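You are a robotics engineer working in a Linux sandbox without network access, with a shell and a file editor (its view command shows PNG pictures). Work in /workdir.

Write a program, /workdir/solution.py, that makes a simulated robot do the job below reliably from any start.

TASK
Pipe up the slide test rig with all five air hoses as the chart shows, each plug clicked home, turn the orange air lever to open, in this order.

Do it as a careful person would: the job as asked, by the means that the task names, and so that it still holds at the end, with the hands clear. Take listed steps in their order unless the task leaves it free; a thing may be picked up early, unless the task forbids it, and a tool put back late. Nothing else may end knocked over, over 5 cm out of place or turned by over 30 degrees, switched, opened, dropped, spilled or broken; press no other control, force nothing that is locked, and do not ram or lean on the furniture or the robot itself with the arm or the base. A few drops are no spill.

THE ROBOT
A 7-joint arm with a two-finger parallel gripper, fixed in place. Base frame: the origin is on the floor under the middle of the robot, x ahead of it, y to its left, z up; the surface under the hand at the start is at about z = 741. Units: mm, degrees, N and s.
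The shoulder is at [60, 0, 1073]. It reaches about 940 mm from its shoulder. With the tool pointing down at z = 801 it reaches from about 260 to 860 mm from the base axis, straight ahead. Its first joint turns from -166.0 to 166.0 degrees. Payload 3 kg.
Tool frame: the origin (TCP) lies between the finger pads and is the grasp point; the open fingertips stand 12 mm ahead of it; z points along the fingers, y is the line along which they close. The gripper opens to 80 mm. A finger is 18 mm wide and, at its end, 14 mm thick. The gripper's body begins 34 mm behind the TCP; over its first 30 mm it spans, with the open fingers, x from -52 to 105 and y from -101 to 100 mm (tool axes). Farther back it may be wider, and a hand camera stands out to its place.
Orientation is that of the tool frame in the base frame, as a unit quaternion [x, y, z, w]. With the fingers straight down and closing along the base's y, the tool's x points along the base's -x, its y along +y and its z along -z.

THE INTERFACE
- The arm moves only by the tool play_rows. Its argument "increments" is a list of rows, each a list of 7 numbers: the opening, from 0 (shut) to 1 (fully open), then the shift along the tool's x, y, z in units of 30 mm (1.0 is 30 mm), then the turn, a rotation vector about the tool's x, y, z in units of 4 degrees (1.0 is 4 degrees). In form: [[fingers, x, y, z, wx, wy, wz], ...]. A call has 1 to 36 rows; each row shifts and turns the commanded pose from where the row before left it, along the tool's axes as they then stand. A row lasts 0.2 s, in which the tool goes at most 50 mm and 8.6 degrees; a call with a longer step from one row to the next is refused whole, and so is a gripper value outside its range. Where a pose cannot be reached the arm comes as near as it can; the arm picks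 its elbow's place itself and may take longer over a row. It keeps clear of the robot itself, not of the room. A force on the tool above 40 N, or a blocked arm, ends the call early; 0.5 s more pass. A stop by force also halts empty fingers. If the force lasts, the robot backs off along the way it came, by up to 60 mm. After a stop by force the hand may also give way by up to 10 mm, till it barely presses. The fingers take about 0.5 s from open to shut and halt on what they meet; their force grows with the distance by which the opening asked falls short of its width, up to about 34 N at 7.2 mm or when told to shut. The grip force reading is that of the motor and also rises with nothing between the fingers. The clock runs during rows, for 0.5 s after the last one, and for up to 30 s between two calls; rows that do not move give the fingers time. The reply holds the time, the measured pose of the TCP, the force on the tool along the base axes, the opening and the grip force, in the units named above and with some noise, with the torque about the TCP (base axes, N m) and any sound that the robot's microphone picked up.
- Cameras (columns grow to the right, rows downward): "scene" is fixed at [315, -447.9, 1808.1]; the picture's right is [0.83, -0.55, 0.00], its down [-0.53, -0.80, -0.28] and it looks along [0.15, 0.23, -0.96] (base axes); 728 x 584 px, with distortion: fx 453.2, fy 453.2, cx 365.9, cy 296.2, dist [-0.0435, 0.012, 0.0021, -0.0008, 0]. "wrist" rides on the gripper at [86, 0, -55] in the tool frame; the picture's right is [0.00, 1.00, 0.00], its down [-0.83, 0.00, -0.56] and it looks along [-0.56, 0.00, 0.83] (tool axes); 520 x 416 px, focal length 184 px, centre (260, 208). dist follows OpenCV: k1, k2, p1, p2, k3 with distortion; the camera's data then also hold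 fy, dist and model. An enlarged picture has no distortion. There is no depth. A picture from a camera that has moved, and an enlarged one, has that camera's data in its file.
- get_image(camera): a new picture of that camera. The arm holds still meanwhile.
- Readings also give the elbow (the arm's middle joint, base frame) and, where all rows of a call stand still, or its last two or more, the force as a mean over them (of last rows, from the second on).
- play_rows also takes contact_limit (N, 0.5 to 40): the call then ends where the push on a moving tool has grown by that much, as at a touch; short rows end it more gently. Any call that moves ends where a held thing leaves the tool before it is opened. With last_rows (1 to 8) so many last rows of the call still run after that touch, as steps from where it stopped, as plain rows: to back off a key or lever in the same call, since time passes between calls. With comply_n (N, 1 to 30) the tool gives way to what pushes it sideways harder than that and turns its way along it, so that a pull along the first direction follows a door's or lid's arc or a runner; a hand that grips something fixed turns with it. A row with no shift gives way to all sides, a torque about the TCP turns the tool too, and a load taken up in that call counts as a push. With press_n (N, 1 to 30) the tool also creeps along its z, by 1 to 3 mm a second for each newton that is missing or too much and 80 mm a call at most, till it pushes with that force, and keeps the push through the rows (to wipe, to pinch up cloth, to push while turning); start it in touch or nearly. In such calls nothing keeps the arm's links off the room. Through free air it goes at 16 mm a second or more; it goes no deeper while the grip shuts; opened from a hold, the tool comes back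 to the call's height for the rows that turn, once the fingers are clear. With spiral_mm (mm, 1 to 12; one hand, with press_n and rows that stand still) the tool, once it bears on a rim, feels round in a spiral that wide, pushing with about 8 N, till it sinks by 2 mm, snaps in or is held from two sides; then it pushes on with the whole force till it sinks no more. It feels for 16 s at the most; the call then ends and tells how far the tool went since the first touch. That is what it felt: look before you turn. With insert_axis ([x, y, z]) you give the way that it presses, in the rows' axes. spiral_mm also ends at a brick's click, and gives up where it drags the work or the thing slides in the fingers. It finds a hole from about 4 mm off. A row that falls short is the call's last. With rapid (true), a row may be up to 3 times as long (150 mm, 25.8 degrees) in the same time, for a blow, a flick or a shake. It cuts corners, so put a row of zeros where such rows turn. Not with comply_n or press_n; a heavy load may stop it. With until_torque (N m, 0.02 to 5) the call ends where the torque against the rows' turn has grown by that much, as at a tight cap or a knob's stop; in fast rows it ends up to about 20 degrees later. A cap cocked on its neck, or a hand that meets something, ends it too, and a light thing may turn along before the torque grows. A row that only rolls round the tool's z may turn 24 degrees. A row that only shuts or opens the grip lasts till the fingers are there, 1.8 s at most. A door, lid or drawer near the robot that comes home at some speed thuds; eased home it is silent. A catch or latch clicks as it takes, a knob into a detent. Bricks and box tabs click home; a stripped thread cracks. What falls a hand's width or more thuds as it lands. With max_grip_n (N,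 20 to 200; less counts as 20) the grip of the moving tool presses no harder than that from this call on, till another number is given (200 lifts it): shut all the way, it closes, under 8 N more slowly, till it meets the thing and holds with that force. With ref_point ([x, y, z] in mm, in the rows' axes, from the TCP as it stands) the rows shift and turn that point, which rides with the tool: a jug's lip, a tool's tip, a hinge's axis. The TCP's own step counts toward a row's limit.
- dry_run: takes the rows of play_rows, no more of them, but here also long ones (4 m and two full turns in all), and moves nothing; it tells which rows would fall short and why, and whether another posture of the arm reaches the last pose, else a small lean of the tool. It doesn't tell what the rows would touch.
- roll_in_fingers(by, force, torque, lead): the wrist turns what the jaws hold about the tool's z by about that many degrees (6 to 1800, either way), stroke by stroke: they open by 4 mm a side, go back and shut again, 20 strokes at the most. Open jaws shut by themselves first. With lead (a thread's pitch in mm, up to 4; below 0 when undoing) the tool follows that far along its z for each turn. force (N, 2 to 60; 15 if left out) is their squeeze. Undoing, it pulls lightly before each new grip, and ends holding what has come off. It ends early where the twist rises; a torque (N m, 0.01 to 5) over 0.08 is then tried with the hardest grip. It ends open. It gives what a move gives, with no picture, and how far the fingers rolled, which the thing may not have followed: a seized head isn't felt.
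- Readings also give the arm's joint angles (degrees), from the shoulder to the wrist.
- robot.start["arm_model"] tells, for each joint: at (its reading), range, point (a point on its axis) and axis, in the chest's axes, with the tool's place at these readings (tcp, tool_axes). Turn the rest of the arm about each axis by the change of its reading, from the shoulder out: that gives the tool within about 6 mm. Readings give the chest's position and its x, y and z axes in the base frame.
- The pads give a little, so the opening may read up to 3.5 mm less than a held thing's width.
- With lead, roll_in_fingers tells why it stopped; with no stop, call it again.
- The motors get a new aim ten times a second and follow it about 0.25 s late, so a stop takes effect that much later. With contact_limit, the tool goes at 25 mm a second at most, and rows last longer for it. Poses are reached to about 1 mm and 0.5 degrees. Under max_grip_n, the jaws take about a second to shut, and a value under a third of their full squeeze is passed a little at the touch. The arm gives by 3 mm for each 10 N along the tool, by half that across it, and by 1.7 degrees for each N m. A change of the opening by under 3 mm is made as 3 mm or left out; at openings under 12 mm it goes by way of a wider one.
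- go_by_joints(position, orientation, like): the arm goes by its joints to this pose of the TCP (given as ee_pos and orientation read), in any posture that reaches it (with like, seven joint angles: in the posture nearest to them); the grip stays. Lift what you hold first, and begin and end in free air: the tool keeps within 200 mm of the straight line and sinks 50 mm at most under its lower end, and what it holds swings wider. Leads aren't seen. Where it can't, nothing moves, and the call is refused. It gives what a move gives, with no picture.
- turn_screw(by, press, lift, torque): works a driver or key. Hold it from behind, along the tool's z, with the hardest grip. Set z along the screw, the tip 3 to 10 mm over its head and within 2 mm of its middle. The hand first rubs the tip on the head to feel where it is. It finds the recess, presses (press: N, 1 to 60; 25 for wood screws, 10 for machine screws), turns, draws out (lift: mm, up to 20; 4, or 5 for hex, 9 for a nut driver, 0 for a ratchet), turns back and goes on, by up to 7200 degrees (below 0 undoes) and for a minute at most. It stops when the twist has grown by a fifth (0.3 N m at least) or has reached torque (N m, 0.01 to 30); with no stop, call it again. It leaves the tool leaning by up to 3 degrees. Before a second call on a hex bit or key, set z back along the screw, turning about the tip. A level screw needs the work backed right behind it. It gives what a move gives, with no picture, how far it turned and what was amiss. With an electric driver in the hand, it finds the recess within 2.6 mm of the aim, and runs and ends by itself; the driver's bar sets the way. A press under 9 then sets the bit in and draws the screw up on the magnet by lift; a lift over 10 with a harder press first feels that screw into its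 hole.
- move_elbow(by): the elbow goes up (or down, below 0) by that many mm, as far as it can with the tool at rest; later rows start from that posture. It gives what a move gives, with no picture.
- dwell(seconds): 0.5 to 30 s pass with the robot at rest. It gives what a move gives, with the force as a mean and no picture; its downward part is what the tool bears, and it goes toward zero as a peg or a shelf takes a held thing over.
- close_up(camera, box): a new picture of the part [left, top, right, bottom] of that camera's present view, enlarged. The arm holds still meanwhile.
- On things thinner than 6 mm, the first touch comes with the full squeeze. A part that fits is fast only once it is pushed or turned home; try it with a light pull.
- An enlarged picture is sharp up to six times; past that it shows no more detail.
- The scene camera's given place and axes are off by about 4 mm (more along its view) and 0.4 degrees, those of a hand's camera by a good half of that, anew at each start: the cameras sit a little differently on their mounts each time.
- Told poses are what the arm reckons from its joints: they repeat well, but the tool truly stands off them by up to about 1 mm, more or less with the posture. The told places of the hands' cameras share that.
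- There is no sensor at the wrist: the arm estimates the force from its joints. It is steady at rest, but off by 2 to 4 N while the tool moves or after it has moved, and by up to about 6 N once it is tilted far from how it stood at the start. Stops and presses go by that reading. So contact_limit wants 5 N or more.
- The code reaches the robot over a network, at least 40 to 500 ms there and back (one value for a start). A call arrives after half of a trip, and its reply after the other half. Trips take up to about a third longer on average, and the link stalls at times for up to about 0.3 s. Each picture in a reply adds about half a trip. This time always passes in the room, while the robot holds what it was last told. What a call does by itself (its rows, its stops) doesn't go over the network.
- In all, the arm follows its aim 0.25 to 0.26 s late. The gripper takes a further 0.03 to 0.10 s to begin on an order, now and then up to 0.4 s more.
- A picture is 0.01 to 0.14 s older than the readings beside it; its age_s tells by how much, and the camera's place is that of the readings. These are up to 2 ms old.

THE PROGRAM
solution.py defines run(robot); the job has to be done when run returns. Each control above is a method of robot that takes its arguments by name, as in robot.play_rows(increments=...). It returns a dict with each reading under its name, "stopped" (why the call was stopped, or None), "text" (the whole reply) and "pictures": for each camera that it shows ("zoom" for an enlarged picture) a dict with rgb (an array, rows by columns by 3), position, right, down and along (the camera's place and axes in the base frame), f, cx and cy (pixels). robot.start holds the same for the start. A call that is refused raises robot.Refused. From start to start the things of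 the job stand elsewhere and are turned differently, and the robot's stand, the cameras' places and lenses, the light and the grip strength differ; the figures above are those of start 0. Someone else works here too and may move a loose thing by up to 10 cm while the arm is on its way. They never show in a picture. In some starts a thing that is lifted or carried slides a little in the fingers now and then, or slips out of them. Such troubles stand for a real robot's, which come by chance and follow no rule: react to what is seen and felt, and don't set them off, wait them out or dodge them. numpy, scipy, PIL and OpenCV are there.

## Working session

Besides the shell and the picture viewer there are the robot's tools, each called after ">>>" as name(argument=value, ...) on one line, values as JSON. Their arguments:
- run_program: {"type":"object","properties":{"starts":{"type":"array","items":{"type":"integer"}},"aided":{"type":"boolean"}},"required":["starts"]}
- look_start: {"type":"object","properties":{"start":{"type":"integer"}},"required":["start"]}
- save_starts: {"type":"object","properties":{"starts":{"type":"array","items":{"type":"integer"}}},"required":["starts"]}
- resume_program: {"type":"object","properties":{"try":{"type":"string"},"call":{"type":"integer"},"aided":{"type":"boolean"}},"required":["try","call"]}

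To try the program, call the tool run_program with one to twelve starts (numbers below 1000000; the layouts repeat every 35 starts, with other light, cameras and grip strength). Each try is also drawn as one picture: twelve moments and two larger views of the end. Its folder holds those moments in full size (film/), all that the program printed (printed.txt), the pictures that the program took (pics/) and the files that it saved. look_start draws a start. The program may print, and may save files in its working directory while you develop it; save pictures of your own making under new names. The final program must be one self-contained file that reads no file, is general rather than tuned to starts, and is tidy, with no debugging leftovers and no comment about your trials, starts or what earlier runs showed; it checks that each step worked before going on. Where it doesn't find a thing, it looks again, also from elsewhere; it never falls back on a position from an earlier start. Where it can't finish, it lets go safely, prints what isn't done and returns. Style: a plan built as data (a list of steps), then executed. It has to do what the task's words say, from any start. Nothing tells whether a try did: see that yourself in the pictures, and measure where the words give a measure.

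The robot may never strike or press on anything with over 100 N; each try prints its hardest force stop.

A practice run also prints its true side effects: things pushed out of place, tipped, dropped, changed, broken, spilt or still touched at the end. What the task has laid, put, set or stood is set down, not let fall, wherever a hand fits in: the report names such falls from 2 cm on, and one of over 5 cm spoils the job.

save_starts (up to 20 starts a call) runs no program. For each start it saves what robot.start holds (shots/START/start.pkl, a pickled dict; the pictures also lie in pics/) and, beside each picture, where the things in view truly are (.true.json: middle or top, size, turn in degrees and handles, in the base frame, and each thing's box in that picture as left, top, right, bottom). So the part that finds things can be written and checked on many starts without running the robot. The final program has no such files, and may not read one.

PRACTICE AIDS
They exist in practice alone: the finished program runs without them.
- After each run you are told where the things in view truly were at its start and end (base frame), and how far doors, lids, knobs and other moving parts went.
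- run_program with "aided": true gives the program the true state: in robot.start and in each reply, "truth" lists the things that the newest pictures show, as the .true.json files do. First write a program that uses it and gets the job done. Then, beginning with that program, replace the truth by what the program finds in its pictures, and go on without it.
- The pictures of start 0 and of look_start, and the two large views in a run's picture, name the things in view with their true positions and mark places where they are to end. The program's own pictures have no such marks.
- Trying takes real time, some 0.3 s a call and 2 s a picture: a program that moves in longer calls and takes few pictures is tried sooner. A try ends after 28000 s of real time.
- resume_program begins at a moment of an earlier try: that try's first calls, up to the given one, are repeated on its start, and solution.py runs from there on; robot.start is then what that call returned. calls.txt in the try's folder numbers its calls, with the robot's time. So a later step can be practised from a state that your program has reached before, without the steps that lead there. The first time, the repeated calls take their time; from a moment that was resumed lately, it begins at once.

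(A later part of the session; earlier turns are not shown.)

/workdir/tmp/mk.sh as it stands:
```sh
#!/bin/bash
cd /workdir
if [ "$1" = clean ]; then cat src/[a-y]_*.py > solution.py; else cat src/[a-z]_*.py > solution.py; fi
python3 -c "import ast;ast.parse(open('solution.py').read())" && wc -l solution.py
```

```bash
cd /workdir; cat src/b_vision.py
```

```text
# ------------------------------------------------------------------ vision

def ramp(values, low, high):
    return np.clip((values - low) / (high - low), 0.0, 1.0)


def lookup(image, pixels):
    """Interpolated values of an image at (column, row) places; 0 outside."""
    return ndimage.map_coordinates(image, [pixels[..., 1], pixels[..., 0]], order=1)


class Camera:
    """Where a picture was taken from; `mount` corrects the camera's told place."""

    def __init__(self, picture, frame, mount=np.zeros(6)):
        told = np.array([picture[key] for key in ("right", "down", "along")], float)
        self.eye = frame.from_base(np.array(picture["position"]) + mount[:3] @ told)
        self.axes = Rotation.from_rotvec(mount[3:], degrees=True).as_matrix() @ told @ frame.axes
        self.focal = picture["f"]
        self.centre = np.array([picture["cx"], picture["cy"]]) - 0.5
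        self.distortion = picture.get("dist")

    def project(self, points):
        local = (points - self.eye) @ self.axes.T
        flat = local[..., :2] / np.maximum(local[..., 2:], 1.0)
        if self.distortion is not None:
            radius = np.minimum((flat ** 2).sum(axis=-1, keepdims=True), 1.5)
            flat = flat * (1 + self.distortion[0] * radius + self.distortion[1] * radius ** 2)
        return flat * self.focal + self.centre

    def cast(self, points, z):
        """Where the lines of sight through these points meet the level z."""
        rays = points - self.eye
        return (self.eye + rays * (z - self.eye[2]) / rays[..., 2:])[..., :2]


class View(Camera):
    """A picture, with maps of how much each pixel looks like each material."""

    def __init__(self, picture, frame, mount=np.zeros(6)):
        super().__init__(picture, frame, mount)
        self.picture = picture
        red, green, blue = cv2.split(cv2.GaussianBlur(picture["rgb"].astype(np.float32), (0, 0), 0.7))
        top = np.maximum(np.maximum(red, green), blue) + 10.0
        low = np.minimum(np.minimum(red, green), blue) + 10.0
        self.light = np.log(top)
        self.maps = {"blue": ramp((blue - np.maximum(red, green)) / top, 0.10, 0.38),
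                     "red": ramp((red - np.maximum(green, blue)) / top, 0.25, 0.55),
                     "yellow": ramp((np.minimum(red, green) - blue) / top, 0.30, 0.58),
                     "orange": ramp(np.minimum((red - green) / top, (red - blue) / top - 0.25), 0.15, 0.3),
                     "green": ramp((green - np.maximum(red, blue)) / top, 0.06, 0.16),
                     "grey": ramp(low / top, 0.50, 0.68),
                     "seen": np.ones_like(top)}
        self.maps["black"] = ramp(self.light - np.median(self.light), -0.25, -0.65)

    def sample(self, name, points):
        return lookup(self.maps[name], self.project(points))


def find_mat(view):
    """The rig's frame, roughly, from the green mat in a view given in the base frame."""
    cell = 6.0
    grid = mesh(np.arange(-400, 1250, cell), np.arange(-1050, 1050, cell))
    green = view.sample("green", at_height(grid, TABLE_Z))
    best = (0.0, None)
    for yaw in np.arange(-90.0, 90.0, 3.0):
        local = mesh(*[np.arange(-80, 81) * cell] * 2) @ Frame(yaw=yaw).axes[:2, :2]
        beyond = (np.abs(local) - MAT_HALF).max(axis=-1)
        kernel = (beyond < 0) - 2.0 * ((beyond > 10) & (beyond < 40))
        fit = cv2.filter2D(green, -1, kernel.astype(np.float32), borderType=cv2.BORDER_CONSTANT)
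        if fit.max() > best[0]:
            best = (fit.max(), [*grid[np.unravel_index(fit.argmax(), fit.shape)], yaw])
    if best[0] * cell ** 2 < 0.35 * 4 * MAT_HALF.prod():
        return None
    steps = np.linspace(-0.97, 0.97, 24)
    rim = np.vstack([lattice([-1, 1], steps), lattice(steps[::2], [-1, 1])])
    outward = np.trunc(rim)

    def contrast(rows):
        total = 0.0
        for offset in (-8.0, -2.0, 2.0, 8.0):
            a, u = (rim * MAT_HALF + offset * outward).T
            points = (rows[:, None, :2] + a[:, None] * unit(rows[:, None, 2])
                      + u[:, None] * unit(rows[:, None, 2] + 90))
            total = total - np.sign(offset) * view.sample("green", at_height(points, TABLE_Z)).mean(axis=1)
        return total

    (x, y, yaw), _ = maximise(contrast, best[1], [8, 8, 1.5])
    if unit(yaw) @ [x, y] < 0:
        yaw += 180.0
    return Frame(x, y, wrap(yaw)).moved(*-MAT_CENTRE, 0.0)


def bore_contrast(view, places):
    """How much darker a bore at each place would be than its rim, all the way round."""
    circle = np.insert(unit(np.arange(0, 360, 22.5)), 0, 0.0, axis=1)
    rim, edge, core = (lookup(view.light, view.project(places[..., None, :] + radius * circle))
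                       for radius in (3.65, 2.75, 1.2))
    step = rim - (2 * edge + core) / 3
    return step.mean(axis=-1) - 0.5 * step.std(axis=-1)


def find_port_row(view):
    """The shift along a and u that brings the valve block's five ports to where they are seen."""
    shifts = lattice(np.arange(-30, 30, 1.0), np.arange(-22, 22, 0.7), [0])
    row = lattice([0], [u for u in PORTS.values() if abs(u) < 100], [PORT_Z])
    contrast = np.clip(bore_contrast(view, shifts[:, None] + row), -0.2, 0.6).mean(axis=1)
    return shifts[contrast.argmax(), :2] if contrast.max() > 0.2 else None


def find_bore(view, u, within):
    """The place on the rig's face where the bore of the port near u is seen, or None."""
    steps = np.arange(-within, within + 0.1, 0.5)
    places = lattice([0], u + steps, PORT_Z + steps)
    start = places[bore_contrast(view, places).argmax()]
    place, contrast = maximise(lambda rows: bore_contrast(view, rows), start, [0, 0.3, 0.3], 4, 80)
    return place if contrast > 0.15 else None


def adjust(frame, mount, sightings):
    """The rig's frame and the camera's mount that best fit (picture, port's u, pixel) sightings."""
    def misfit(values):
        trial = frame.moved(*values[:4])
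        errors = [(Camera(picture, trial, values[4:]).project(np.array([0, u, PORT_Z])) - pixel)
                  * 1000.0 / picture["f"] for picture, u, pixel in sightings]
        return np.concatenate([*errors, [trial.origin[2] / 1.5], values[4:7] / 2.5, values[7:] / 0.3])

    fit = optimize.least_squares(misfit, np.r_[0, 0, 0, 0, mount], loss="soft_l1", x_scale="jac")
    return frame.moved(*fit.x[:4]), fit.x[4:], np.median(np.abs(fit.fun))


def plug_points(view, poses, points):
    """Places on plugs from rows of (distance toward the tip, radius, angle from the side in view)."""
    centre, axis = poses[:, None, :3], plug_axis(poses)[:, None]
    side = np.cross(axis, view.eye - centre)
    side /= length(side)[..., None]
    near, across = (points[:, 1:2] * unit(points[:, 2])).T
    return centre + points[:, :1] * axis + near[:, None] * np.cross(side, axis) + across[:, None] * side


PLUG_PARTS = {"body": lattice([-12, -7, -2, 3], [6.5], [-55, -20, 20, 55]),
              "flank": lattice([-12, -7, -2, 3], [8.5], [-90, 90]),
              "sleeve": lattice([8, 11.5], [6.5], [-45, -15, 15, 45]),
              "boot": lattice([-21, -19], [3.3], [-30, 0, 30]),
              "hose": lattice([-28, -26], [2.2], [0])}


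def plug_likeness(view, colour, poses):
    """How well plugs at these poses match the picture, from 0 to 1."""
    def share(name, part):
        return view.sample(name, plug_points(view, poses, PLUG_PARTS[part])).mean(axis=1)

    body = share(colour, "body")
    sleeve = (share("grey", "sleeve") + 1 - share(colour, "sleeve") - share("green", "sleeve")) / 2
    boot = (share("black", "boot") + 1 - share(colour, "boot")) / 2
    outline = (share(colour, "hose") + 1 - share(colour, "flank")) / 2
    return (body ** 2 * np.prod(0.2 + 0.8 * np.clip([sleeve, boot, outline], 0, 1), axis=0)) ** 0.4


def plug_outline(view, pose, held):
    """Points just inside and just outside the visible outline of a plug's coloured body."""
    to_eye = view.eye - pose[:3]
    along = to_eye @ plug_axis(pose)
    aside = np.sqrt(to_eye @ to_eye - along ** 2)
    gap = max(0.3, 2.0 * length(to_eye) / view.focal)
    lengthwise = np.array([gap * length(to_eye) / aside, 0, 0])
    radial = np.array([0, gap, 0])
    arc = np.linspace(-55, 55, 9)
    grazing = np.degrees(np.arccos(6.5 / aside))
    parts = [(lattice([5.5], [6.35], arc), lengthwise),
             (lattice([-13.8] if held else np.linspace(-13, 4, 6), [6.35], [-grazing, grazing]), radial)]
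    if along < -1.2 * aside:
        flanks = np.arange(90, 141, 7.0)
        parts += [(lattice([-14], [6.33], np.r_[flanks, -flanks]), radial),
                  (lattice([-15], [4.2], np.linspace(-90, 90, 9)), -radial)]
    else:
        parts += [(lattice([-15], [5.0 if along < -15 else 6.0], arc), -lengthwise)]
    return (np.vstack([points - step for points, step in parts]),
            np.vstack([points + step for points, step in parts]))


def fit_plug(view, colour, pose, spread, held=False):
    """The pose near the given one whose outline fits best, and how sharp that fit is (0 to 1)."""
    inner, outer = plug_outline(view, pose, held)
    start, spread = np.array(pose, float), np.array(spread, float)
    scale = view.focal / length(view.eye - pose[:3])
    for blur, share in ((0.5 * spread[:3].max() * scale, 1.0), (1.2, 0.4)):
        image = cv2.GaussianBlur(view.maps[colour], (0, 0), blur)

        def contrast(poses):
            inside, outside = (lookup(image, view.project(plug_points(view, poses, points)))
                               for points in (inner, outer))
            stray = (((poses - start) / np.maximum(spread, 1e-3)) ** 2).sum(axis=1)
            return (inside - outside).mean(axis=1) - 0.002 * stray / blur

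        pose, sharpness = maximise(contrast, pose, spread * share, 10)
    return pose, sharpness


class Sheet:
    """A view laid flat on the table, one cell to the millimetre."""

    def __init__(self, view, low, high):
        self.view, self.low = view, np.array(low, float)
        points = at_height(mesh(np.arange(low[0], high[0]), np.arange(low[1], high[1])), HOSE_Z)
        pixels = view.project(points).astype(np.float32)
        self.maps = {name: cv2.remap(view.maps[name], pixels, None, cv2.INTER_LINEAR)
                     for name in (*HOSE_LENGTH, "seen")}

    def cells(self, points):
        return (points - self.low)[..., ::-1]

    def read(self, image, points):
        return lookup(image, self.cells(points))

    def draw(self, image, points, width, value):
        line = np.round(self.cells(points) * 8).astype(np.int32)
        cv2.polylines(image, [line], False, value, int(width), shift=3)


def find_plugs(sheet, colour):
    """The poses of the plugs of one colour that lie on the table, the clearest first."""
    view = sheet.view
    bulk = cv2.GaussianBlur(sheet.maps[colour], (0, 0), 4.5)
    peaks = np.argwhere((bulk > 0.55) & (bulk == ndimage.maximum_filter(bulk, 7))) + sheet.low
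    found = []
    for peak in peaks[peaks[:, 0] < -8]:
        trials = lattice(peak[0] + np.arange(-6, 7, 3), peak[1] + np.arange(-6, 7, 3),
                         [PLUG_Z], np.arange(-180, 180, 15), [0])
        trials[:, :2] += 5.0 * unit(trials[:, 3])
        likeness = plug_likeness(view, colour, trials)
        if likeness.max() > 0.5:
            found.append(maximise(lambda poses: plug_likeness(view, colour, poses),
                                  trials[likeness.argmax()], [1.5, 1.5, 0, 8, 0], 4, 120))
    plugs = []
    for pose, likeness in sorted(found, key=lambda item: -item[1]):
        body = pose[:2] - 5.0 * unit(pose[3])
        if likeness > 0.7 and all(length(body - other[:2] + 5.0 * unit(other[3])) > 11 for other in plugs):
            plugs.append(fit_plug(view, colour, pose, [1, 1, 0, 3, 0])[0])
    return plugs


def trace_hose(sheet, colour, start, heading, goals, limit=np.inf, step=4.0):
    """Follow a hose from a plug's boot by a beam search.

    `goals` are the (place, heading) of the other boots. Gives the cheapest path to each goal
    that is reached, as {index: (cost, path)}, and under None the part that is clearly seen.
    """
    own = cv2.GaussianBlur(sheet.maps[colour], (0, 0), 1.2)
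    others = sum(sheet.maps[name] for name in HOSE_LENGTH if name != colour)
    for place, toward in goals:
        body = place + np.array([[12.0], [32.0]]) * unit(toward)
        sheet.draw(own, body, 15, 0.0)
        sheet.draw(others, body, 15, 0.7)
    toll = np.minimum(1.0 - np.minimum(own / 0.85, 1.0), 1.0 - 0.7 * np.minimum(others, 1.0))
    turns = np.array([-36, -22, -12, -5, 0, 5, 12, 22, 36.0])
    paths, headings, costs = np.array([[start]]), np.array([heading]), np.zeros(1)
    results = {None: (0.0, paths[0])}
    full = HOSE_LENGTH[colour]
    for count in range(1, int(min(1.2 * full, limit) / step)):
        parent = np.repeat(np.arange(len(paths)), len(turns))
        turn = np.tile(turns, len(paths))
        headings = headings[parent] + turn
        tips = paths[parent, -1] + step * unit(headings)
        costs = costs[parent] + 1.0 - sheet.read(1.0 - toll, tips) + 0.8 * (turn / 36) ** 2
        order = np.argsort(costs)
        keys = np.round(at_height(tips / 2.5, headings / 20))[order] @ [1e6, 1e3, 1]
        keep = order[np.sort(np.unique(keys, return_index=True)[1])[:160]]
        paths = np.concatenate([paths[parent[keep]], tips[keep, None]], axis=1)
        headings, costs = headings[keep], costs[keep]
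        if count * step < full and costs[0] - 0.5 * count < results[None][0]:
            results[None] = (costs[0] - 0.5 * count, paths[0])
        for index, (place, toward) in enumerate(goals):
            arrived = (length(paths[:, -1] - place) < 5) & (np.abs(wrap(headings - toward)) < 60)
            if arrived.any():
                cost = costs[arrived.argmax()] + 0.1 * abs(count * step - full)
                if cost < results.get(index, (0.45 * full / step,))[0]:
                    results[index] = (cost, paths[arrived.argmax()])
    return results


@dataclass(eq=False)
class End:
    """One plug of a hose, and the port that it sits in, if any."""
    pose: np.ndarray
    port: str = None
    seen: bool = True

    def point(self, along):
        return self.pose[:3] + along * plug_axis(self.pose)


@dataclass(eq=False)
class Hose:
    """`path` runs from the first end's boot to the last one's; `whole` if it was seen all the way."""
    colour: str
    ends: list
    path: np.ndarray
    whole: bool

    def leaving(self, end):
        return self.path if end is self.ends[0] else self.path[::-1]


def seated_pose(port):
    return np.array([SEATED_A, PORTS[port], PORT_Z, 0.0, 0.0])


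def find_in_port(view, colour, port):
    """The pose of a plug of this colour that sticks in the port, or None."""
    trials = seated_pose(port) + lattice(np.arange(-10, 3, 2), [-1.5, 0, 1.5], [0], [0], [0])
    likeness = view.sample(colour, plug_points(view, trials, PLUG_PARTS["body"])).mean(axis=1)
    likeness += plug_likeness(view, colour, trials)
    if likeness.max() < 1.3:
        return None
    pose, sharpness = fit_plug(view, colour, trials[likeness.argmax()], [1.5, 1, 0, 1, 0])
    return pose if sharpness > 0.25 else None


def pair_ends(sheet, colour, ends):
    """The hoses that these plugs belong to."""
    boots = [sheet.view.cast(end.point(-PLUG_HALF - 1), HOSE_Z) for end in ends]
    traces, links = [], []
    for index, end in enumerate(ends):
        goals = [(boot, other.pose[3]) for boot, other in zip(boots, ends)]
        traces.append(trace_hose(sheet, colour, boots[index], end.pose[3] + 180, goals))
        links += [(cost, index, other, path) for other, (cost, path) in traces[-1].items()
                  if other not in (None, index)]
    for index, other in itertools.combinations(range(len(ends)), 2):
        first, second = traces[index][None][1], traces[other][None][1]
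        path = np.vstack([first, second[::-1]])
        if length(np.diff(path, axis=0)).sum() < 1.15 * HOSE_LENGTH[colour]:
            links.append((1000 + length(first[-1] - second[-1]), index, other, path))
    hoses, free = [], set(range(len(ends)))
    for cost, index, other, path in sorted(links, key=lambda link: link[0]):
        if {index, other} <= free:
            free -= {index, other}
            hoses.append(Hose(colour, [ends[index], ends[other]], path, cost < 1000))
    for index in free:
        path = traces[index][None][1]
        heading = bearing(path[-1] - path[max(len(path) - 4, 0)])
        hidden = End(np.r_[path[-1] + PLUG_HALF * unit(heading), PLUG_Z, heading, 0], seen=False)
        hoses.append(Hose(colour, [ends[index], hidden], path, False))
    return hoses


class Scene:
    """The plugs and hoses in one view of the table; `ports` gives the colour for each port."""

    def __init__(self, view, low, high, ports):
        self.sheet = Sheet(view, low, high)
        self.ends = {colour: [] for colour in HOSE_LENGTH}
        for port, colour in ports.items():
            pose = find_in_port(view, colour, port)
            if pose is not None:
                self.ends[colour].append(End(pose, port))
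        for colour, ends in self.ends.items():
            taken = [view.cast(end.pose[:3], PLUG_Z) for end in ends]
            ends += [End(pose) for pose in find_plugs(self.sheet, colour)
                     if all(length(pose[:2] - place) > 14 for place in taken)]

    def hoses(self, colour):
        return pair_ends(self.sheet, colour, self.ends[colour])

    def clutter(self, colour, own_path, own_ends=()):
        """A map of what lies on the table, but for the given part of a hose; plugs weigh more."""
        sheet = self.sheet
        own = sheet.maps[colour].copy()
        sheet.draw(own, own_path, 9, 0.0)
        for end in own_ends:
            sheet.draw(own, np.array([end.point(-17)[:2], end.point(5)[:2]]), 19, 0.0)
        image = np.minimum(own + sum(sheet.maps[name] for name in HOSE_LENGTH if name != colour), 1.0)
        for end in itertools.chain(*self.ends.values()):
            if end.port is None and end not in own_ends:
                sheet.draw(image, np.array([end.point(-20)[:2], end.point(20)[:2]]), 5, 3.0)
                sheet.draw(image, np.array([end.point(-10)[:2], end.point(9)[:2]]), 12, 3.0)
        return image
```

```bash
cd /workdir; tmp/mk.sh
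```

```text
1374 solution.py
```

>>> run_program(starts=[6,3,11,28], aided=true)

```text
start 6: the program ran to its end; ended at 395 s after 229 calls; force stops 1, the hardest at 40 N; side effects: none; picture: runs/015_start6/film.png
truly, at the start (base frame, mm): red air hose middle [288.0, -57.0, 739.0]; red hose plug middle [324.0, -231.0, 748.0], turned -159.0 degrees; red hose plug middle [365.0, -215.0, 748.0], turned -159.0 degrees; yellow air hose middle [390.0, 15.0, 744.0]; yellow hose plug middle [441.0, -113.0, 748.0], turned -149.0 degrees; yellow hose plug middle [479.0, -90.0, 748.0], turned -149.0 degrees; blue air hose middle [482.0, 107.0, 745.0]; blue hose plug middle [474.0, 4.0, 748.0], turned -172.0 degrees; blue hose plug middle [518.0, 10.0, 748.0], turned -172.0 degrees; yellow air hose middle [473.0, -379.0, 744.0]; yellow hose plug middle [456.0, -243.0, 748.0], turned -2.0 degrees; yellow hose plug middle [500.0, -244.0, 748.0], turned -2.0 degrees; blue air hose middle [526.0, -473.0, 745.0]; blue hose plug middle [510.0, -371.0, 748.0], turned -4.0 degrees; blue hose plug middle [554.0, -374.0, 748.0], turned -4.0 degrees; orange air lever middle [636.0, 104.0, 836.0], turned to 0.0 degrees (shut 0.0, open 90.0)
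truly, at the end (base frame, mm): red air hose middle [288.0, -57.0, 739.0]; red hose plug middle [324.0, -231.0, 748.0], turned -159.0 degrees; red hose plug middle [365.0, -215.0, 748.0], turned -159.0 degrees; yellow air hose middle [466.0, -32.0, 749.0]; yellow hose plug middle [544.0, -167.0, 749.0], turned -165.0 degrees; yellow hose plug middle [596.0, 40.0, 782.0], turned -90.0 degrees; blue air hose middle [543.0, -30.0, 768.0]; blue hose plug middle [597.0, -139.0, 782.0], turned -91.0 degrees; blue hose plug middle [594.0, -39.0, 782.0], turned -91.0 degrees; yellow air hose middle [548.0, -77.0, 778.0]; yellow hose plug middle [597.0, -244.0, 782.0], turned 87.0 degrees; yellow hose plug middle [598.0, -70.0, 757.0], turned 36.0 degrees; blue air hose middle [506.0, -398.0, 754.0]; blue hose plug middle [597.0, -281.0, 782.0], turned -87.0 degrees; blue hose plug middle [566.0, -513.0, 748.0], turned -131.0 degrees; orange air lever middle [636.0, 104.0, 836.0], turned to 0.0 degrees (shut 0.0, open 90.0)
truly, parts that move: orange air lever turns from 0 (shut) to 90 (open) degrees: 0 at the start, 0 to 0 on the way, 0 at the end
)
[329s c192 p60] hose not whole [True, False]
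[329s c192 p60] PLUG yellow OPEN B [-198.7  140.8  -48. ] cost 4.0 [-205.4  148.3  756.8  -48.    12. ] False
B4 - OPEN B: the yellow plug is not where it was expected
[337s c197 p63] survey 16 b:A2(-13),SHUT A(-16),B2(-13),(-43 -302 -40) y:OPEN A(-13),(-92 165 -73),(-65 45 -72) r:(-285 -20 -70),(-244 -4 -70)
[337s c197 p63] hose not whole [True, False]
[337s c197 p63] PLUG yellow B4 [-91.9 165.  -72.6] cost 9.2 [-92.9 168.3 756.8 -30.6  12. ] False
[348s c202 p64]     play_rows stopped in row 3: the force on the tool changed by as much as was aske [] F [-1.8, -1.2, 2.0]
[349s c203 p64]   took cost 10.4 [-94.5 167.1 756.8 -30.1  12. ] open 42 dz 2.3 w 11.8 j [  8.  27. -14. 148. -20.  -5.  45.]
[352s c205 p65]   sight [ 7.9  0.3 -8.2  3.3 -4.6] tilt 12 bore [ 0.4 -0.8] w 11.8
[360s c209 p65]   push True -5:[ -7.2   0.1 -10.3   3.7] 8:[  0.1  -0.2 -25.4   6.6]
[363s c212 p67] survey 17 b:A2(-13),SHUT A(-15),B2(-13),(-44 -302 -39) y:OPEN A(-13),B4(-13),(-65 45 -76) r:(-244 -4 -70),(-285 -20 -69)
[363s c212 p67] hose not whole [True, False]
[363s c212 p67] PLUG yellow OPEN B [-141.8  214.5   -3.9] cost 4.0 [-148.8  214.9  756.8   -3.9   12. ] False
B4 - OPEN B: the yellow plug is not where it was expected
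[372s c217 p70] survey 18 b:A2(-13),SHUT A(-11),B2(-13),(-44 -302 -41) y:OPEN A(-13),B4(-13),(-65 45 -72) r:(-244 -4 -69),(-285 -19 -70)
[372s c217 p70] hose not whole [True, False]
[372s c217 p70] PLUG yellow OPEN B [-219.2  152.2  -67.7] cost 4.0 [-223.   161.5  755.9  -67.7    5. ] False
B4 - OPEN B: the yellow plug is not where it was expected
[381s c222 p73] survey 19 b:A2(-13),SHUT A(-15),B2(-13),(-44 -302 -40) y:OPEN A(-13),B4(-13),(-65 45 -75) r:(-244 -4 -69),(-285 -20 -70)
[381s c222 p73] hose not whole [True, False]
[381s c222 p73] PLUG yellow OPEN B [-137.1  215.5   -1.4] cost 4.0 [-144.1  215.7  756.8   -1.4   12. ] False
B4 - OPEN B: the yellow plug is not where it was expected
[389s c227 p76] survey 20 b:A2(-13),SHUT A(-15),B2(-13),(-44 -302 -40) y:OPEN A(-13),B4(-13),(-65 45 -76) r:(-244 -4 -69),(-285 -19 -70)
[389s c227 p76] hose not whole [True, False]
[389s c227 p76] PLUG yellow OPEN B [-128.1  216.3    0.9] cost 4.0 [-135.1  216.2  756.8    0.9   12. ] False
B4 - OPEN B: the yellow plug is not where it was expected
Stopped: the yellow hose could not be plugged into B4 and OPEN B. Not done: connect yellow B4 OPEN B; connect red P AIR; check_hoses; open_lever
[394s c229 p77] END real 637 cpu 49

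start 3: the program ran to its end; ended at 407 s after 241 calls; force stops 1, the hardest at 40 N; side effects: none; picture: runs/015_start3/film.png
truly, at the start (base frame, mm): red air hose middle [294.0, 281.0, 744.0]; red hose plug middle [383.0, 151.0, 748.0], turned -167.0 degrees; red hose plug middle [426.0, 160.0, 748.0], turned -167.0 degrees; yellow air hose middle [252.0, 409.0, 744.0]; yellow hose plug middle [368.0, 334.0, 748.0], turned -114.0 degrees; yellow hose plug middle [385.0, 374.0, 748.0], turned -114.0 degrees; blue air hose middle [239.0, 594.0, 744.0]; blue hose plug middle [299.0, 509.0, 748.0], turned -133.0 degrees; blue hose plug middle [328.0, 541.0, 748.0], turned -132.0 degrees; yellow air hose middle [548.0, 123.0, 744.0]; yellow hose plug middle [457.0, 227.0, 748.0], turned 32.0 degrees; yellow hose plug middle [495.0, 250.0, 748.0], turned 32.0 degrees; blue air hose middle [669.0, 73.0, 745.0]; blue hose plug middle [626.0, 166.0, 748.0], turned 12.0 degrees; blue hose plug middle [668.0, 176.0, 748.0], turned 12.0 degrees; orange air lever middle [377.0, 594.0, 836.0], turned to 0.0 degrees (shut 0.0, open 90.0)
truly, at the end (base frame, mm): red air hose middle [363.0, 395.0, 773.0]; red hose plug middle [570.0, 344.0, 782.0], turned -45.0 degrees; red hose plug middle [323.0, 592.0, 782.0], turned -46.0 degrees; yellow air hose middle [385.0, 357.0, 758.0]; yellow hose plug middle [546.0, 369.0, 782.0], turned -45.0 degrees; yellow hose plug middle [394.0, 521.0, 782.0], turned -45.0 degrees; blue air hose middle [405.0, 381.0, 771.0]; blue hose plug middle [521.0, 394.0, 782.0], turned -45.0 degrees; blue hose plug middle [450.0, 464.0, 783.0], turned -44.0 degrees; yellow air hose middle [628.0, 169.0, 771.0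]; yellow hose plug middle [595.0, 319.0, 782.0], turned -45.0 degrees; yellow hose plug middle [747.0, 167.0, 782.0], turned -45.0 degrees; blue air hose middle [608.0, 179.0, 762.0]; blue hose plug middle [620.0, 295.0, 783.0], turned -45.0 degrees; blue hose plug middle [691.0, 224.0, 782.0], turned -45.0 degrees; orange air lever middle [325.0, 594.0, 836.0], turned to 90.0 degrees (shut 0.0, open 90.0)
truly, parts that move: orange air lever turns from 0 (shut) to 90 (open) degrees: 0 at the start, 0 to 90 on the way, 90 at the end
 sight [ 7.9 -0.6 -6.9 -0.   2.3] tilt 12 bore [0.  0.2] w 11.7
[277s c168 p47]   push True -5:[-6.8 -0.9 -3.7  0.2] 8:[  1.4  -0.9 -18.9   2.4]
[280s c171 p49] survey 11 b:A2(-12),SHUT A(-12),B2(-13),SHUT B(-12) y:A4(-12),OPEN A(-12),B4(-13),OPEN B(-12) r:(-281 -3 -123),(-245 -27 -122)
[280s c171 p49] PLUG red P [-281.3   -3.3 -122.7] cost 0.6 [-277.5    2.6  755.2 -122.7    0. ] False
[294s c177 p50]   took cost 0.6 [-278.3    2.5  755.2 -122.5    0. ] open 21 dz 0.2 w 11.7 j [ 36.  20.  -3. 159.  29.   2.  82.]
[299s c179 p51]   sight [ 7.8 -0.8 -7.1  0.3  2.7] tilt 0 bore [-0.2  0.3] w 11.7
[306s c183 p51]   push True -5:[-6.   0.2 -2.6  0.2] 8:[  2.3   0.1 -17.3   5.2]
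[309s c186 p53] survey 12 b:A2(-13),SHUT A(-12),B2(-13),SHUT B(-12) y:A4(-12),OPEN A(-12),B4(-13),OPEN B(-12) r:P(-13),(-245 -28 -123)
[309s c186 p53] PLUG red AIR [-244.9  -27.8 -122.7] cost 1.5 [-241.1  -21.9  755.2 -122.7    0. ] False
[322s c192 p54]   took cost 1.5 [-241.9  -21.5  755.2 -122.4    0. ] open 21 dz -0.0 w 11.7 j [ 27.  22.  -1. 153.   4.   5.  99.]
[322s c192 p54]   REGRIP
[322s c192 p54]   set down [-92.  350.  755.7   0.    0.1]
[334s c198 p54]   regripped w 11.4 [-92.2 350.1 758.   -0.1  19.9]
[336s c200 p55]   sight [19.5 -0.8 -8.9 -0.8 10.5] tilt 20 bore [3.4 3.7] w 11.4
[336s c200 p55]   REGRIP
[336s c200 p55]   set down [-102.5  350.5  760.3    0.8    9.6]
[345s c206 p55]   regripped w 11.9 [-92.2 350.  757.6   0.3  20. ]
[347s c208 p56]   sight [  5.7  -0.5 -12.1   0.2  10.1] tilt 20 bore [-0.3 -0. ] w 11.6
P - AIR: the red plug does not go into AIR
[352s c210 p56]     play_rows stopped in row 7: the force on the tool changed by as much as was aske [] F [0.8, 1.7, 0.3]
[358s c215 p58] survey 13 b:A2(-13),SHUT A(-12),B2(-12),SHUT B(-12) y:A4(-12),OPEN A(-12),B4(-12),OPEN B(-12) r:P(-13),(-103 352 24)
[358s c215 p58] PLUG red AIR [-103.   351.6   23.9] cost 0.0 [-109.4  348.8  757.6   23.9   20. ] False
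[369s c221 p59]   took cost 0.0 [-109.6  346.8  757.6   24.1   20. ] open 21 dz -0.3 w 11.6 j [ 69.  35.  -4. 133. -22.  -9.  20.]
[372s c223 p60]   sight [ 6.5 -0.  -8.   0.3  0.4] tilt 20 bore [-0.1  0.1] w 11.6
[380s c227 p60]   push True -5:[-7.  -0.3 -6.4  1.2] 8:[  0.1  -0.6 -20.5   1.8]
[383s c230 p62] survey 14 b:A2(-13),SHUT A(-12),B2(-13),SHUT B(-12) y:A4(-12),OPEN A(-12),B4(-13),OPEN B(-12) r:P(-13),AIR(-13)
[388s c232 p63] lever 4.0
[404s c240 p64] lever 89.5
All five hoses are plugged in and the air lever is open.
[406s c241 p64] END real 633 cpu 39

start 11: the program ran to its end; ended at 477 s after 300 calls; force stops 2, the hardest at 40 N; side effects: none; picture: runs/015_start11/film.png
truly, at the start (base frame, mm): red air hose middle [338.0, 301.0, 744.0]; red hose plug middle [430.0, 157.0, 748.0], turned -153.0 degrees; red hose plug middle [469.0, 177.0, 748.0], turned -153.0 degrees; yellow air hose middle [252.0, 485.0, 744.0]; yellow hose plug middle [324.0, 368.0, 748.0], turned -139.0 degrees; yellow hose plug middle [357.0, 397.0, 748.0], turned -139.0 degrees; blue air hose middle [360.0, 491.0, 745.0]; blue hose plug middle [429.0, 413.0, 748.0], turned -127.0 degrees; blue hose plug middle [455.0, 449.0, 748.0], turned -127.0 degrees; yellow air hose middle [578.0, 247.0, 745.0]; yellow hose plug middle [537.0, 324.0, 748.0], turned 84.0 degrees; yellow hose plug middle [541.0, 368.0, 748.0], turned 84.0 degrees; blue air hose middle [645.0, 197.0, 744.0]; blue hose plug middle [558.0, 253.0, 749.0], turned 45.0 degrees; blue hose plug middle [590.0, 284.0, 748.0], turned 45.0 degrees; orange air lever middle [412.0, 629.0, 836.0], turned to 0.0 degrees (shut 0.0, open 90.0)
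truly, at the end (base frame, mm): red air hose middle [400.0, 438.0, 766.0]; red hose plug middle [606.0, 379.0, 783.0], turned -45.0 degrees; red hose plug middle [358.0, 627.0, 782.0], turned -44.0 degrees; yellow air hose middle [414.0, 396.0, 756.0]; yellow hose plug middle [581.0, 404.0, 782.0], turned -45.0 degrees; yellow hose plug middle [429.0, 556.0, 782.0], turned -45.0 degrees; blue air hose middle [449.0, 399.0, 763.0]; blue hose plug middle [556.0, 429.0, 782.0], turned -45.0 degrees; blue hose plug middle [485.0, 500.0, 783.0], turned -44.0 degrees; yellow air hose middle [634.0, 232.0, 764.0]; yellow hose plug middle [631.0, 355.0, 782.0], turned -44.0 degrees; yellow hose plug middle [782.0, 202.0, 783.0], turned -45.0 degrees; blue air hose middle [646.0, 216.0, 763.0]; blue hose plug middle [656.0, 329.0, 782.0], turned -42.0 degrees; blue hose plug middle [726.0, 259.0, 782.0], turned -44.0 degrees; orange air lever middle [360.0, 629.0, 836.0], turned to 90.0 degrees (shut 0.0, open 90.0)
truly, parts that move: orange air lever turns from 0 (shut) to 90 (open) degrees: 0 at the start, 0 to 90 on the way, 90 at the end
99.2  756.8   66.3   12. ] False
[359s c229 p62]   took cost 3.6 [-192.6 -199.9  756.8   52.    12. ] open 21 dz 1.1 w 11.7 j [  21.   37.  -10.  118.   38.   30. -118.]
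[362s c231 p63]   sight [ 12.9  -0.5 -10.7  -0.1   2. ] tilt 12 bore [0.1 0.1] w 11.7
[370s c235 p63]   push True -5:[-5.8 -0.5  0.9  0.4] 8:[  2.7  -0.4 -13.4   3. ]
[373s c238 p65] survey 16 b:A2(-13),SHUT A(-13),B2(-14),(-165 -253 -39) y:A4(-13),OPEN A(-13),B4(-13),OPEN B(-13) r:(-294 -32 -108),(-254 -45 -107)
[373s c238 p65] PLUG red P [-293.7  -32.2 -108.3] cost 0.3 [-291.5  -25.5  755.9 -108.3    5. ] False
[384s c244 p66]   took cost 0.3 [-291.7  -26.3  755.9 -107.2    5. ] open 21 dz -0.3 w 11.7 j [ 50.  24. -18. 152.  19.   6.  76.]
[388s c246 p67]   sight [ 8.9 -0.8 -8.2 -0.5  1.9] tilt 5 bore [-0.2  0. ] w 11.7
[395s c250 p67]   push True -5:[-6.7 -0.7 -1.1 -0.9] 8:[  2.   -1.  -15.    3.4]
[398s c253 p69] survey 17 b:A2(-13),SHUT A(-13),B2(-14),(-165 -253 -40) y:A4(-13),OPEN A(-13),B4(-13),OPEN B(-13) r:P(-13),(-254 -46 -107)
[398s c253 p69] PLUG red AIR [-254.1  -45.6 -106.7] cost 1.5 [-252.1  -38.9  755.9 -106.7    5. ] False
[408s c258 p70]     play_rows stopped in row 3: the force on the tool passed its limit at 40 N (the  [] F [2.3, 1.2, 0.2]
[409s c259 p70]   took cost 1.5 [-252.1  -39.3  755.9 -106.3    5. ] open 21 dz -0.4 w 11.7 j [ 31.  25.  -7. 145. -12.  10.  98.]
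[409s c259 p70]   REGRIP
[409s c259 p70]   set down [-92.  350.  756.1   0.    4.9]
[420s c265 p70]   regripped w 11.7 [-91.6 350.6 757.3   0.1  20.1]
[422s c267 p71]   sight [ 6.1 -0.8 -8.  -1.2 -2.9] tilt 20 bore [-0.4  0. ] w 11.7
[428s c271 p71]   push True -5:[-7.8 -0.  -7.5  2.6] 8:[ -0.7  -0.1 -26.1   5.9]
[432s c274 p73] survey 18 b:A2(-13),SHUT A(-13),B2(-13),(-165 -253 -39) y:A4(-13),OPEN A(-13),B4(-13),OPEN B(-13) r:P(-13),AIR(-13)
[432s c274 p73] PLUG blue SHUT B [-165.2 -253.3  -39.3] cost 0.0 [-170.6 -248.9  756.8  -39.3   12. ] False
[442s c280 p74]   took cost 0.0 [-170.5 -248.9  756.8  -40.4   12. ] open 21 dz 0.7 w 11.7 j [  6.  40.   2. 118. -10.  10.  12.]
[445s c282 p75]   sight [ 7.4 -0.4 -9.2 -0.2  0.6] tilt 12 bore [-0.2 -0.2] w 11.7
[452s c286 p75]   push True -5:[-7.   0.  -2.9  0.2] 8:[  1.   -0.4 -18.3   5.9]
[454s c289 p77] survey 19 b:A2(-13),SHUT A(-13),B2(-14),SHUT B(-13) y:A4(-13),OPEN A(-13),B4(-13),OPEN B(-13) r:P(-13),AIR(-13)
[459s c291 p78] lever 4.5
[474s c299 p79] lever 88.5
All five hoses are plugged in and the air lever is open.
[477s c300 p79] END real 759 cpu 50

start 28: the program ran to its end; ended at 304 s after 188 calls; force stops 0; side effects: none; picture: runs/015_start28/film.png
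truly, at the start (base frame, mm): red air hose middle [385.0, 254.0, 743.0]; red hose plug middle [529.0, 149.0, 748.0], turned -119.0 degrees; red hose plug middle [550.0, 187.0, 748.0], turned -119.0 degrees; yellow air hose middle [403.0, 446.0, 744.0]; yellow hose plug middle [497.0, 352.0, 748.0], turned -136.0 degrees; yellow hose plug middle [528.0, 383.0, 748.0], turned -136.0 degrees; blue air hose middle [378.0, 590.0, 745.0]; blue hose plug middle [419.0, 495.0, 748.0], turned -144.0 degrees; blue hose plug middle [455.0, 521.0, 748.0], turned -144.0 degrees; yellow air hose middle [605.0, 172.0, 744.0]; yellow hose plug middle [531.0, 288.0, 748.0], turned 24.0 degrees; yellow hose plug middle [571.0, 306.0, 748.0], turned 24.0 degrees; blue air hose middle [735.0, 208.0, 745.0]; blue hose plug middle [666.0, 284.0, 748.0], turned 30.0 degrees; blue hose plug middle [704.0, 306.0, 748.0], turned 30.0 degrees; orange air lever middle [483.0, 629.0, 836.0], turned to 0.0 degrees (shut 0.0, open 90.0)
truly, at the end (base frame, mm): red air hose middle [473.0, 461.0, 774.0]; red hose plug middle [676.0, 380.0, 782.0], turned -46.0 degrees; red hose plug middle [429.0, 627.0, 782.0], turned -45.0 degrees; yellow air hose middle [482.0, 406.0, 756.0]; yellow hose plug middle [652.0, 404.0, 782.0], turned -44.0 degrees; yellow hose plug middle [500.0, 556.0, 782.0], turned -45.0 degrees; blue air hose middle [505.0, 438.0, 764.0]; blue hose plug middle [627.0, 429.0, 782.0], turned -47.0 degrees; blue hose plug middle [555.0, 500.0, 782.0], turned -48.0 degrees; yellow air hose middle [749.0, 197.0, 771.0]; yellow hose plug middle [701.0, 355.0, 782.0], turned -45.0 degrees; yellow hose plug middle [853.0, 203.0, 782.0], turned -45.0 degrees; blue air hose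 middle [701.0, 220.0, 761.0]; blue hose plug middle [726.0, 330.0, 782.0], turned -45.0 degrees; blue hose plug middle [797.0, 259.0, 782.0], turned -45.0 degrees; orange air lever middle [431.0, 629.0, 836.0], turned to 90.0 degrees (shut 0.0, open 90.0)
truly, parts that move: orange air lever turns from 0 (shut) to 90 (open) degrees: 0 at the start, 0 to 90 on the way, 90 at the end
 push True -5:[-6.5 -0.6 -7.8 -0.2] 8:[  1.3  -0.7 -22.2   5.2]
[184s c117 p35] survey 7 b:A2(-14),SHUT A(-14),B2(-13),SHUT B(-13) y:A4(-13),OPEN A(-13),(-181 37 68),(-140 21 67) r:(-281 -59 -73),(-239 -47 -73)
[184s c117 p35] PLUG yellow B4 [-180.7   37.4   67.6] cost 0.0 [-183.4   30.9  756.8   67.6   12. ] False
[194s c123 p36]   took cost 0.0 [-182.9   32.2  756.8   68.2   12. ] open 21 dz 0.9 w 11.8 j [ -8.  41.  33. 124. -24.  22. -72.]
[198s c125 p37]   sight [ 7.3  0.1 -7.9  0.6 -0.1] tilt 12 bore [-0. -0.] w 11.8
[205s c129 p37]   push True -5:[-6.4 -0.  -6.6  0.3] 8:[  0.8  -0.  -26.3   4.1]
[208s c132 p39] survey 8 b:A2(-13),SHUT A(-14),B2(-13),SHUT B(-13) y:A4(-13),OPEN A(-13),B4(-13),(-141 22 66) r:(-239 -47 -74),(-281 -59 -74)
[208s c132 p39] PLUG yellow OPEN B [-141.    22.1   66. ] cost 0.0 [-143.9   15.7  756.8   66.    12. ] False
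[219s c138 p40]   took cost 0.0 [-143.7   16.7  756.8   68.6   12. ] open 21 dz -0.2 w 11.8 j [  1.  42.  26. 116. -11.  26. -82.]
[222s c140 p41]   sight [ 7.9  0.8 -8.   0.3  3.5] tilt 12 bore [ 0.1 -0.2] w 11.6
[229s c144 p41]   push True -5:[-5.9  0.1 -8.5  1.6] 8:[  1.6   0.1 -30.4   7.1]
[232s c147 p43] survey 9 b:A2(-14),SHUT A(-14),B2(-14),SHUT B(-13) y:A4(-14),OPEN A(-13),B4(-13),OPEN B(-13) r:(-239 -46 -73),(-281 -59 -73)
[232s c147 p43] PLUG red P [-281.   -58.7  -73.5] cost 0.2 [-283.   -52.   756.5  -73.5    9. ] False
[243s c153 p44]   took cost 0.2 [-283.   -52.6  756.5  -73.7    9. ] open 21 dz -0.2 w 11.8 j [ 29.  28. -11. 140. -13.   6.  61.]
[247s c155 p45]   sight [ 7.6  0.1 -8.6 -0.2  0.9] tilt 9 bore [0.1 0.1] w 11.8
[254s c159 p45]   push True -5:[-6.  -0.6 -7.3  0.4] 8:[  1.3  -0.6 -23.2   4.5]
[257s c162 p47] survey 10 b:A2(-13),SHUT A(-14),B2(-14),SHUT B(-13) y:A4(-13),OPEN A(-13),B4(-14),OPEN B(-13) r:P(-13),(-239 -47 -74)
[257s c162 p47] PLUG red AIR [-238.8  -46.6  -73.6] cost 1.0 [-240.1  -42.3  757.6  -43.6   20. ] False
[266s c168 p48]   took cost 1.0 [-239.9  -42.5  757.6  -43.5   20. ] open 33 dz 1.5 w 11.6 j [ 42.  35. -26. 136. -43. -10.  65.]
[271s c170 p49]   sight [  4.    0.  -10.2   0.5  -0.5] tilt 20 bore [0.2 0.3] w 11.6
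[278s c174 p49]   push True -5:[-7.4  0.  -8.3  0.9] 8:[ -0.1  -0.3 -30.5   7.5]
[281s c177 p51] survey 11 b:A2(-14),SHUT A(-14),B2(-14),SHUT B(-13) y:A4(-14),OPEN A(-13),B4(-13),OPEN B(-14) r:P(-14),AIR(-14)
[286s c179 p52] lever 3.5
[301s c187 p53] lever 88.5
All five hoses are plugged in and the air lever is open.
[304s c188 p53] END real 524 cpu 32
```

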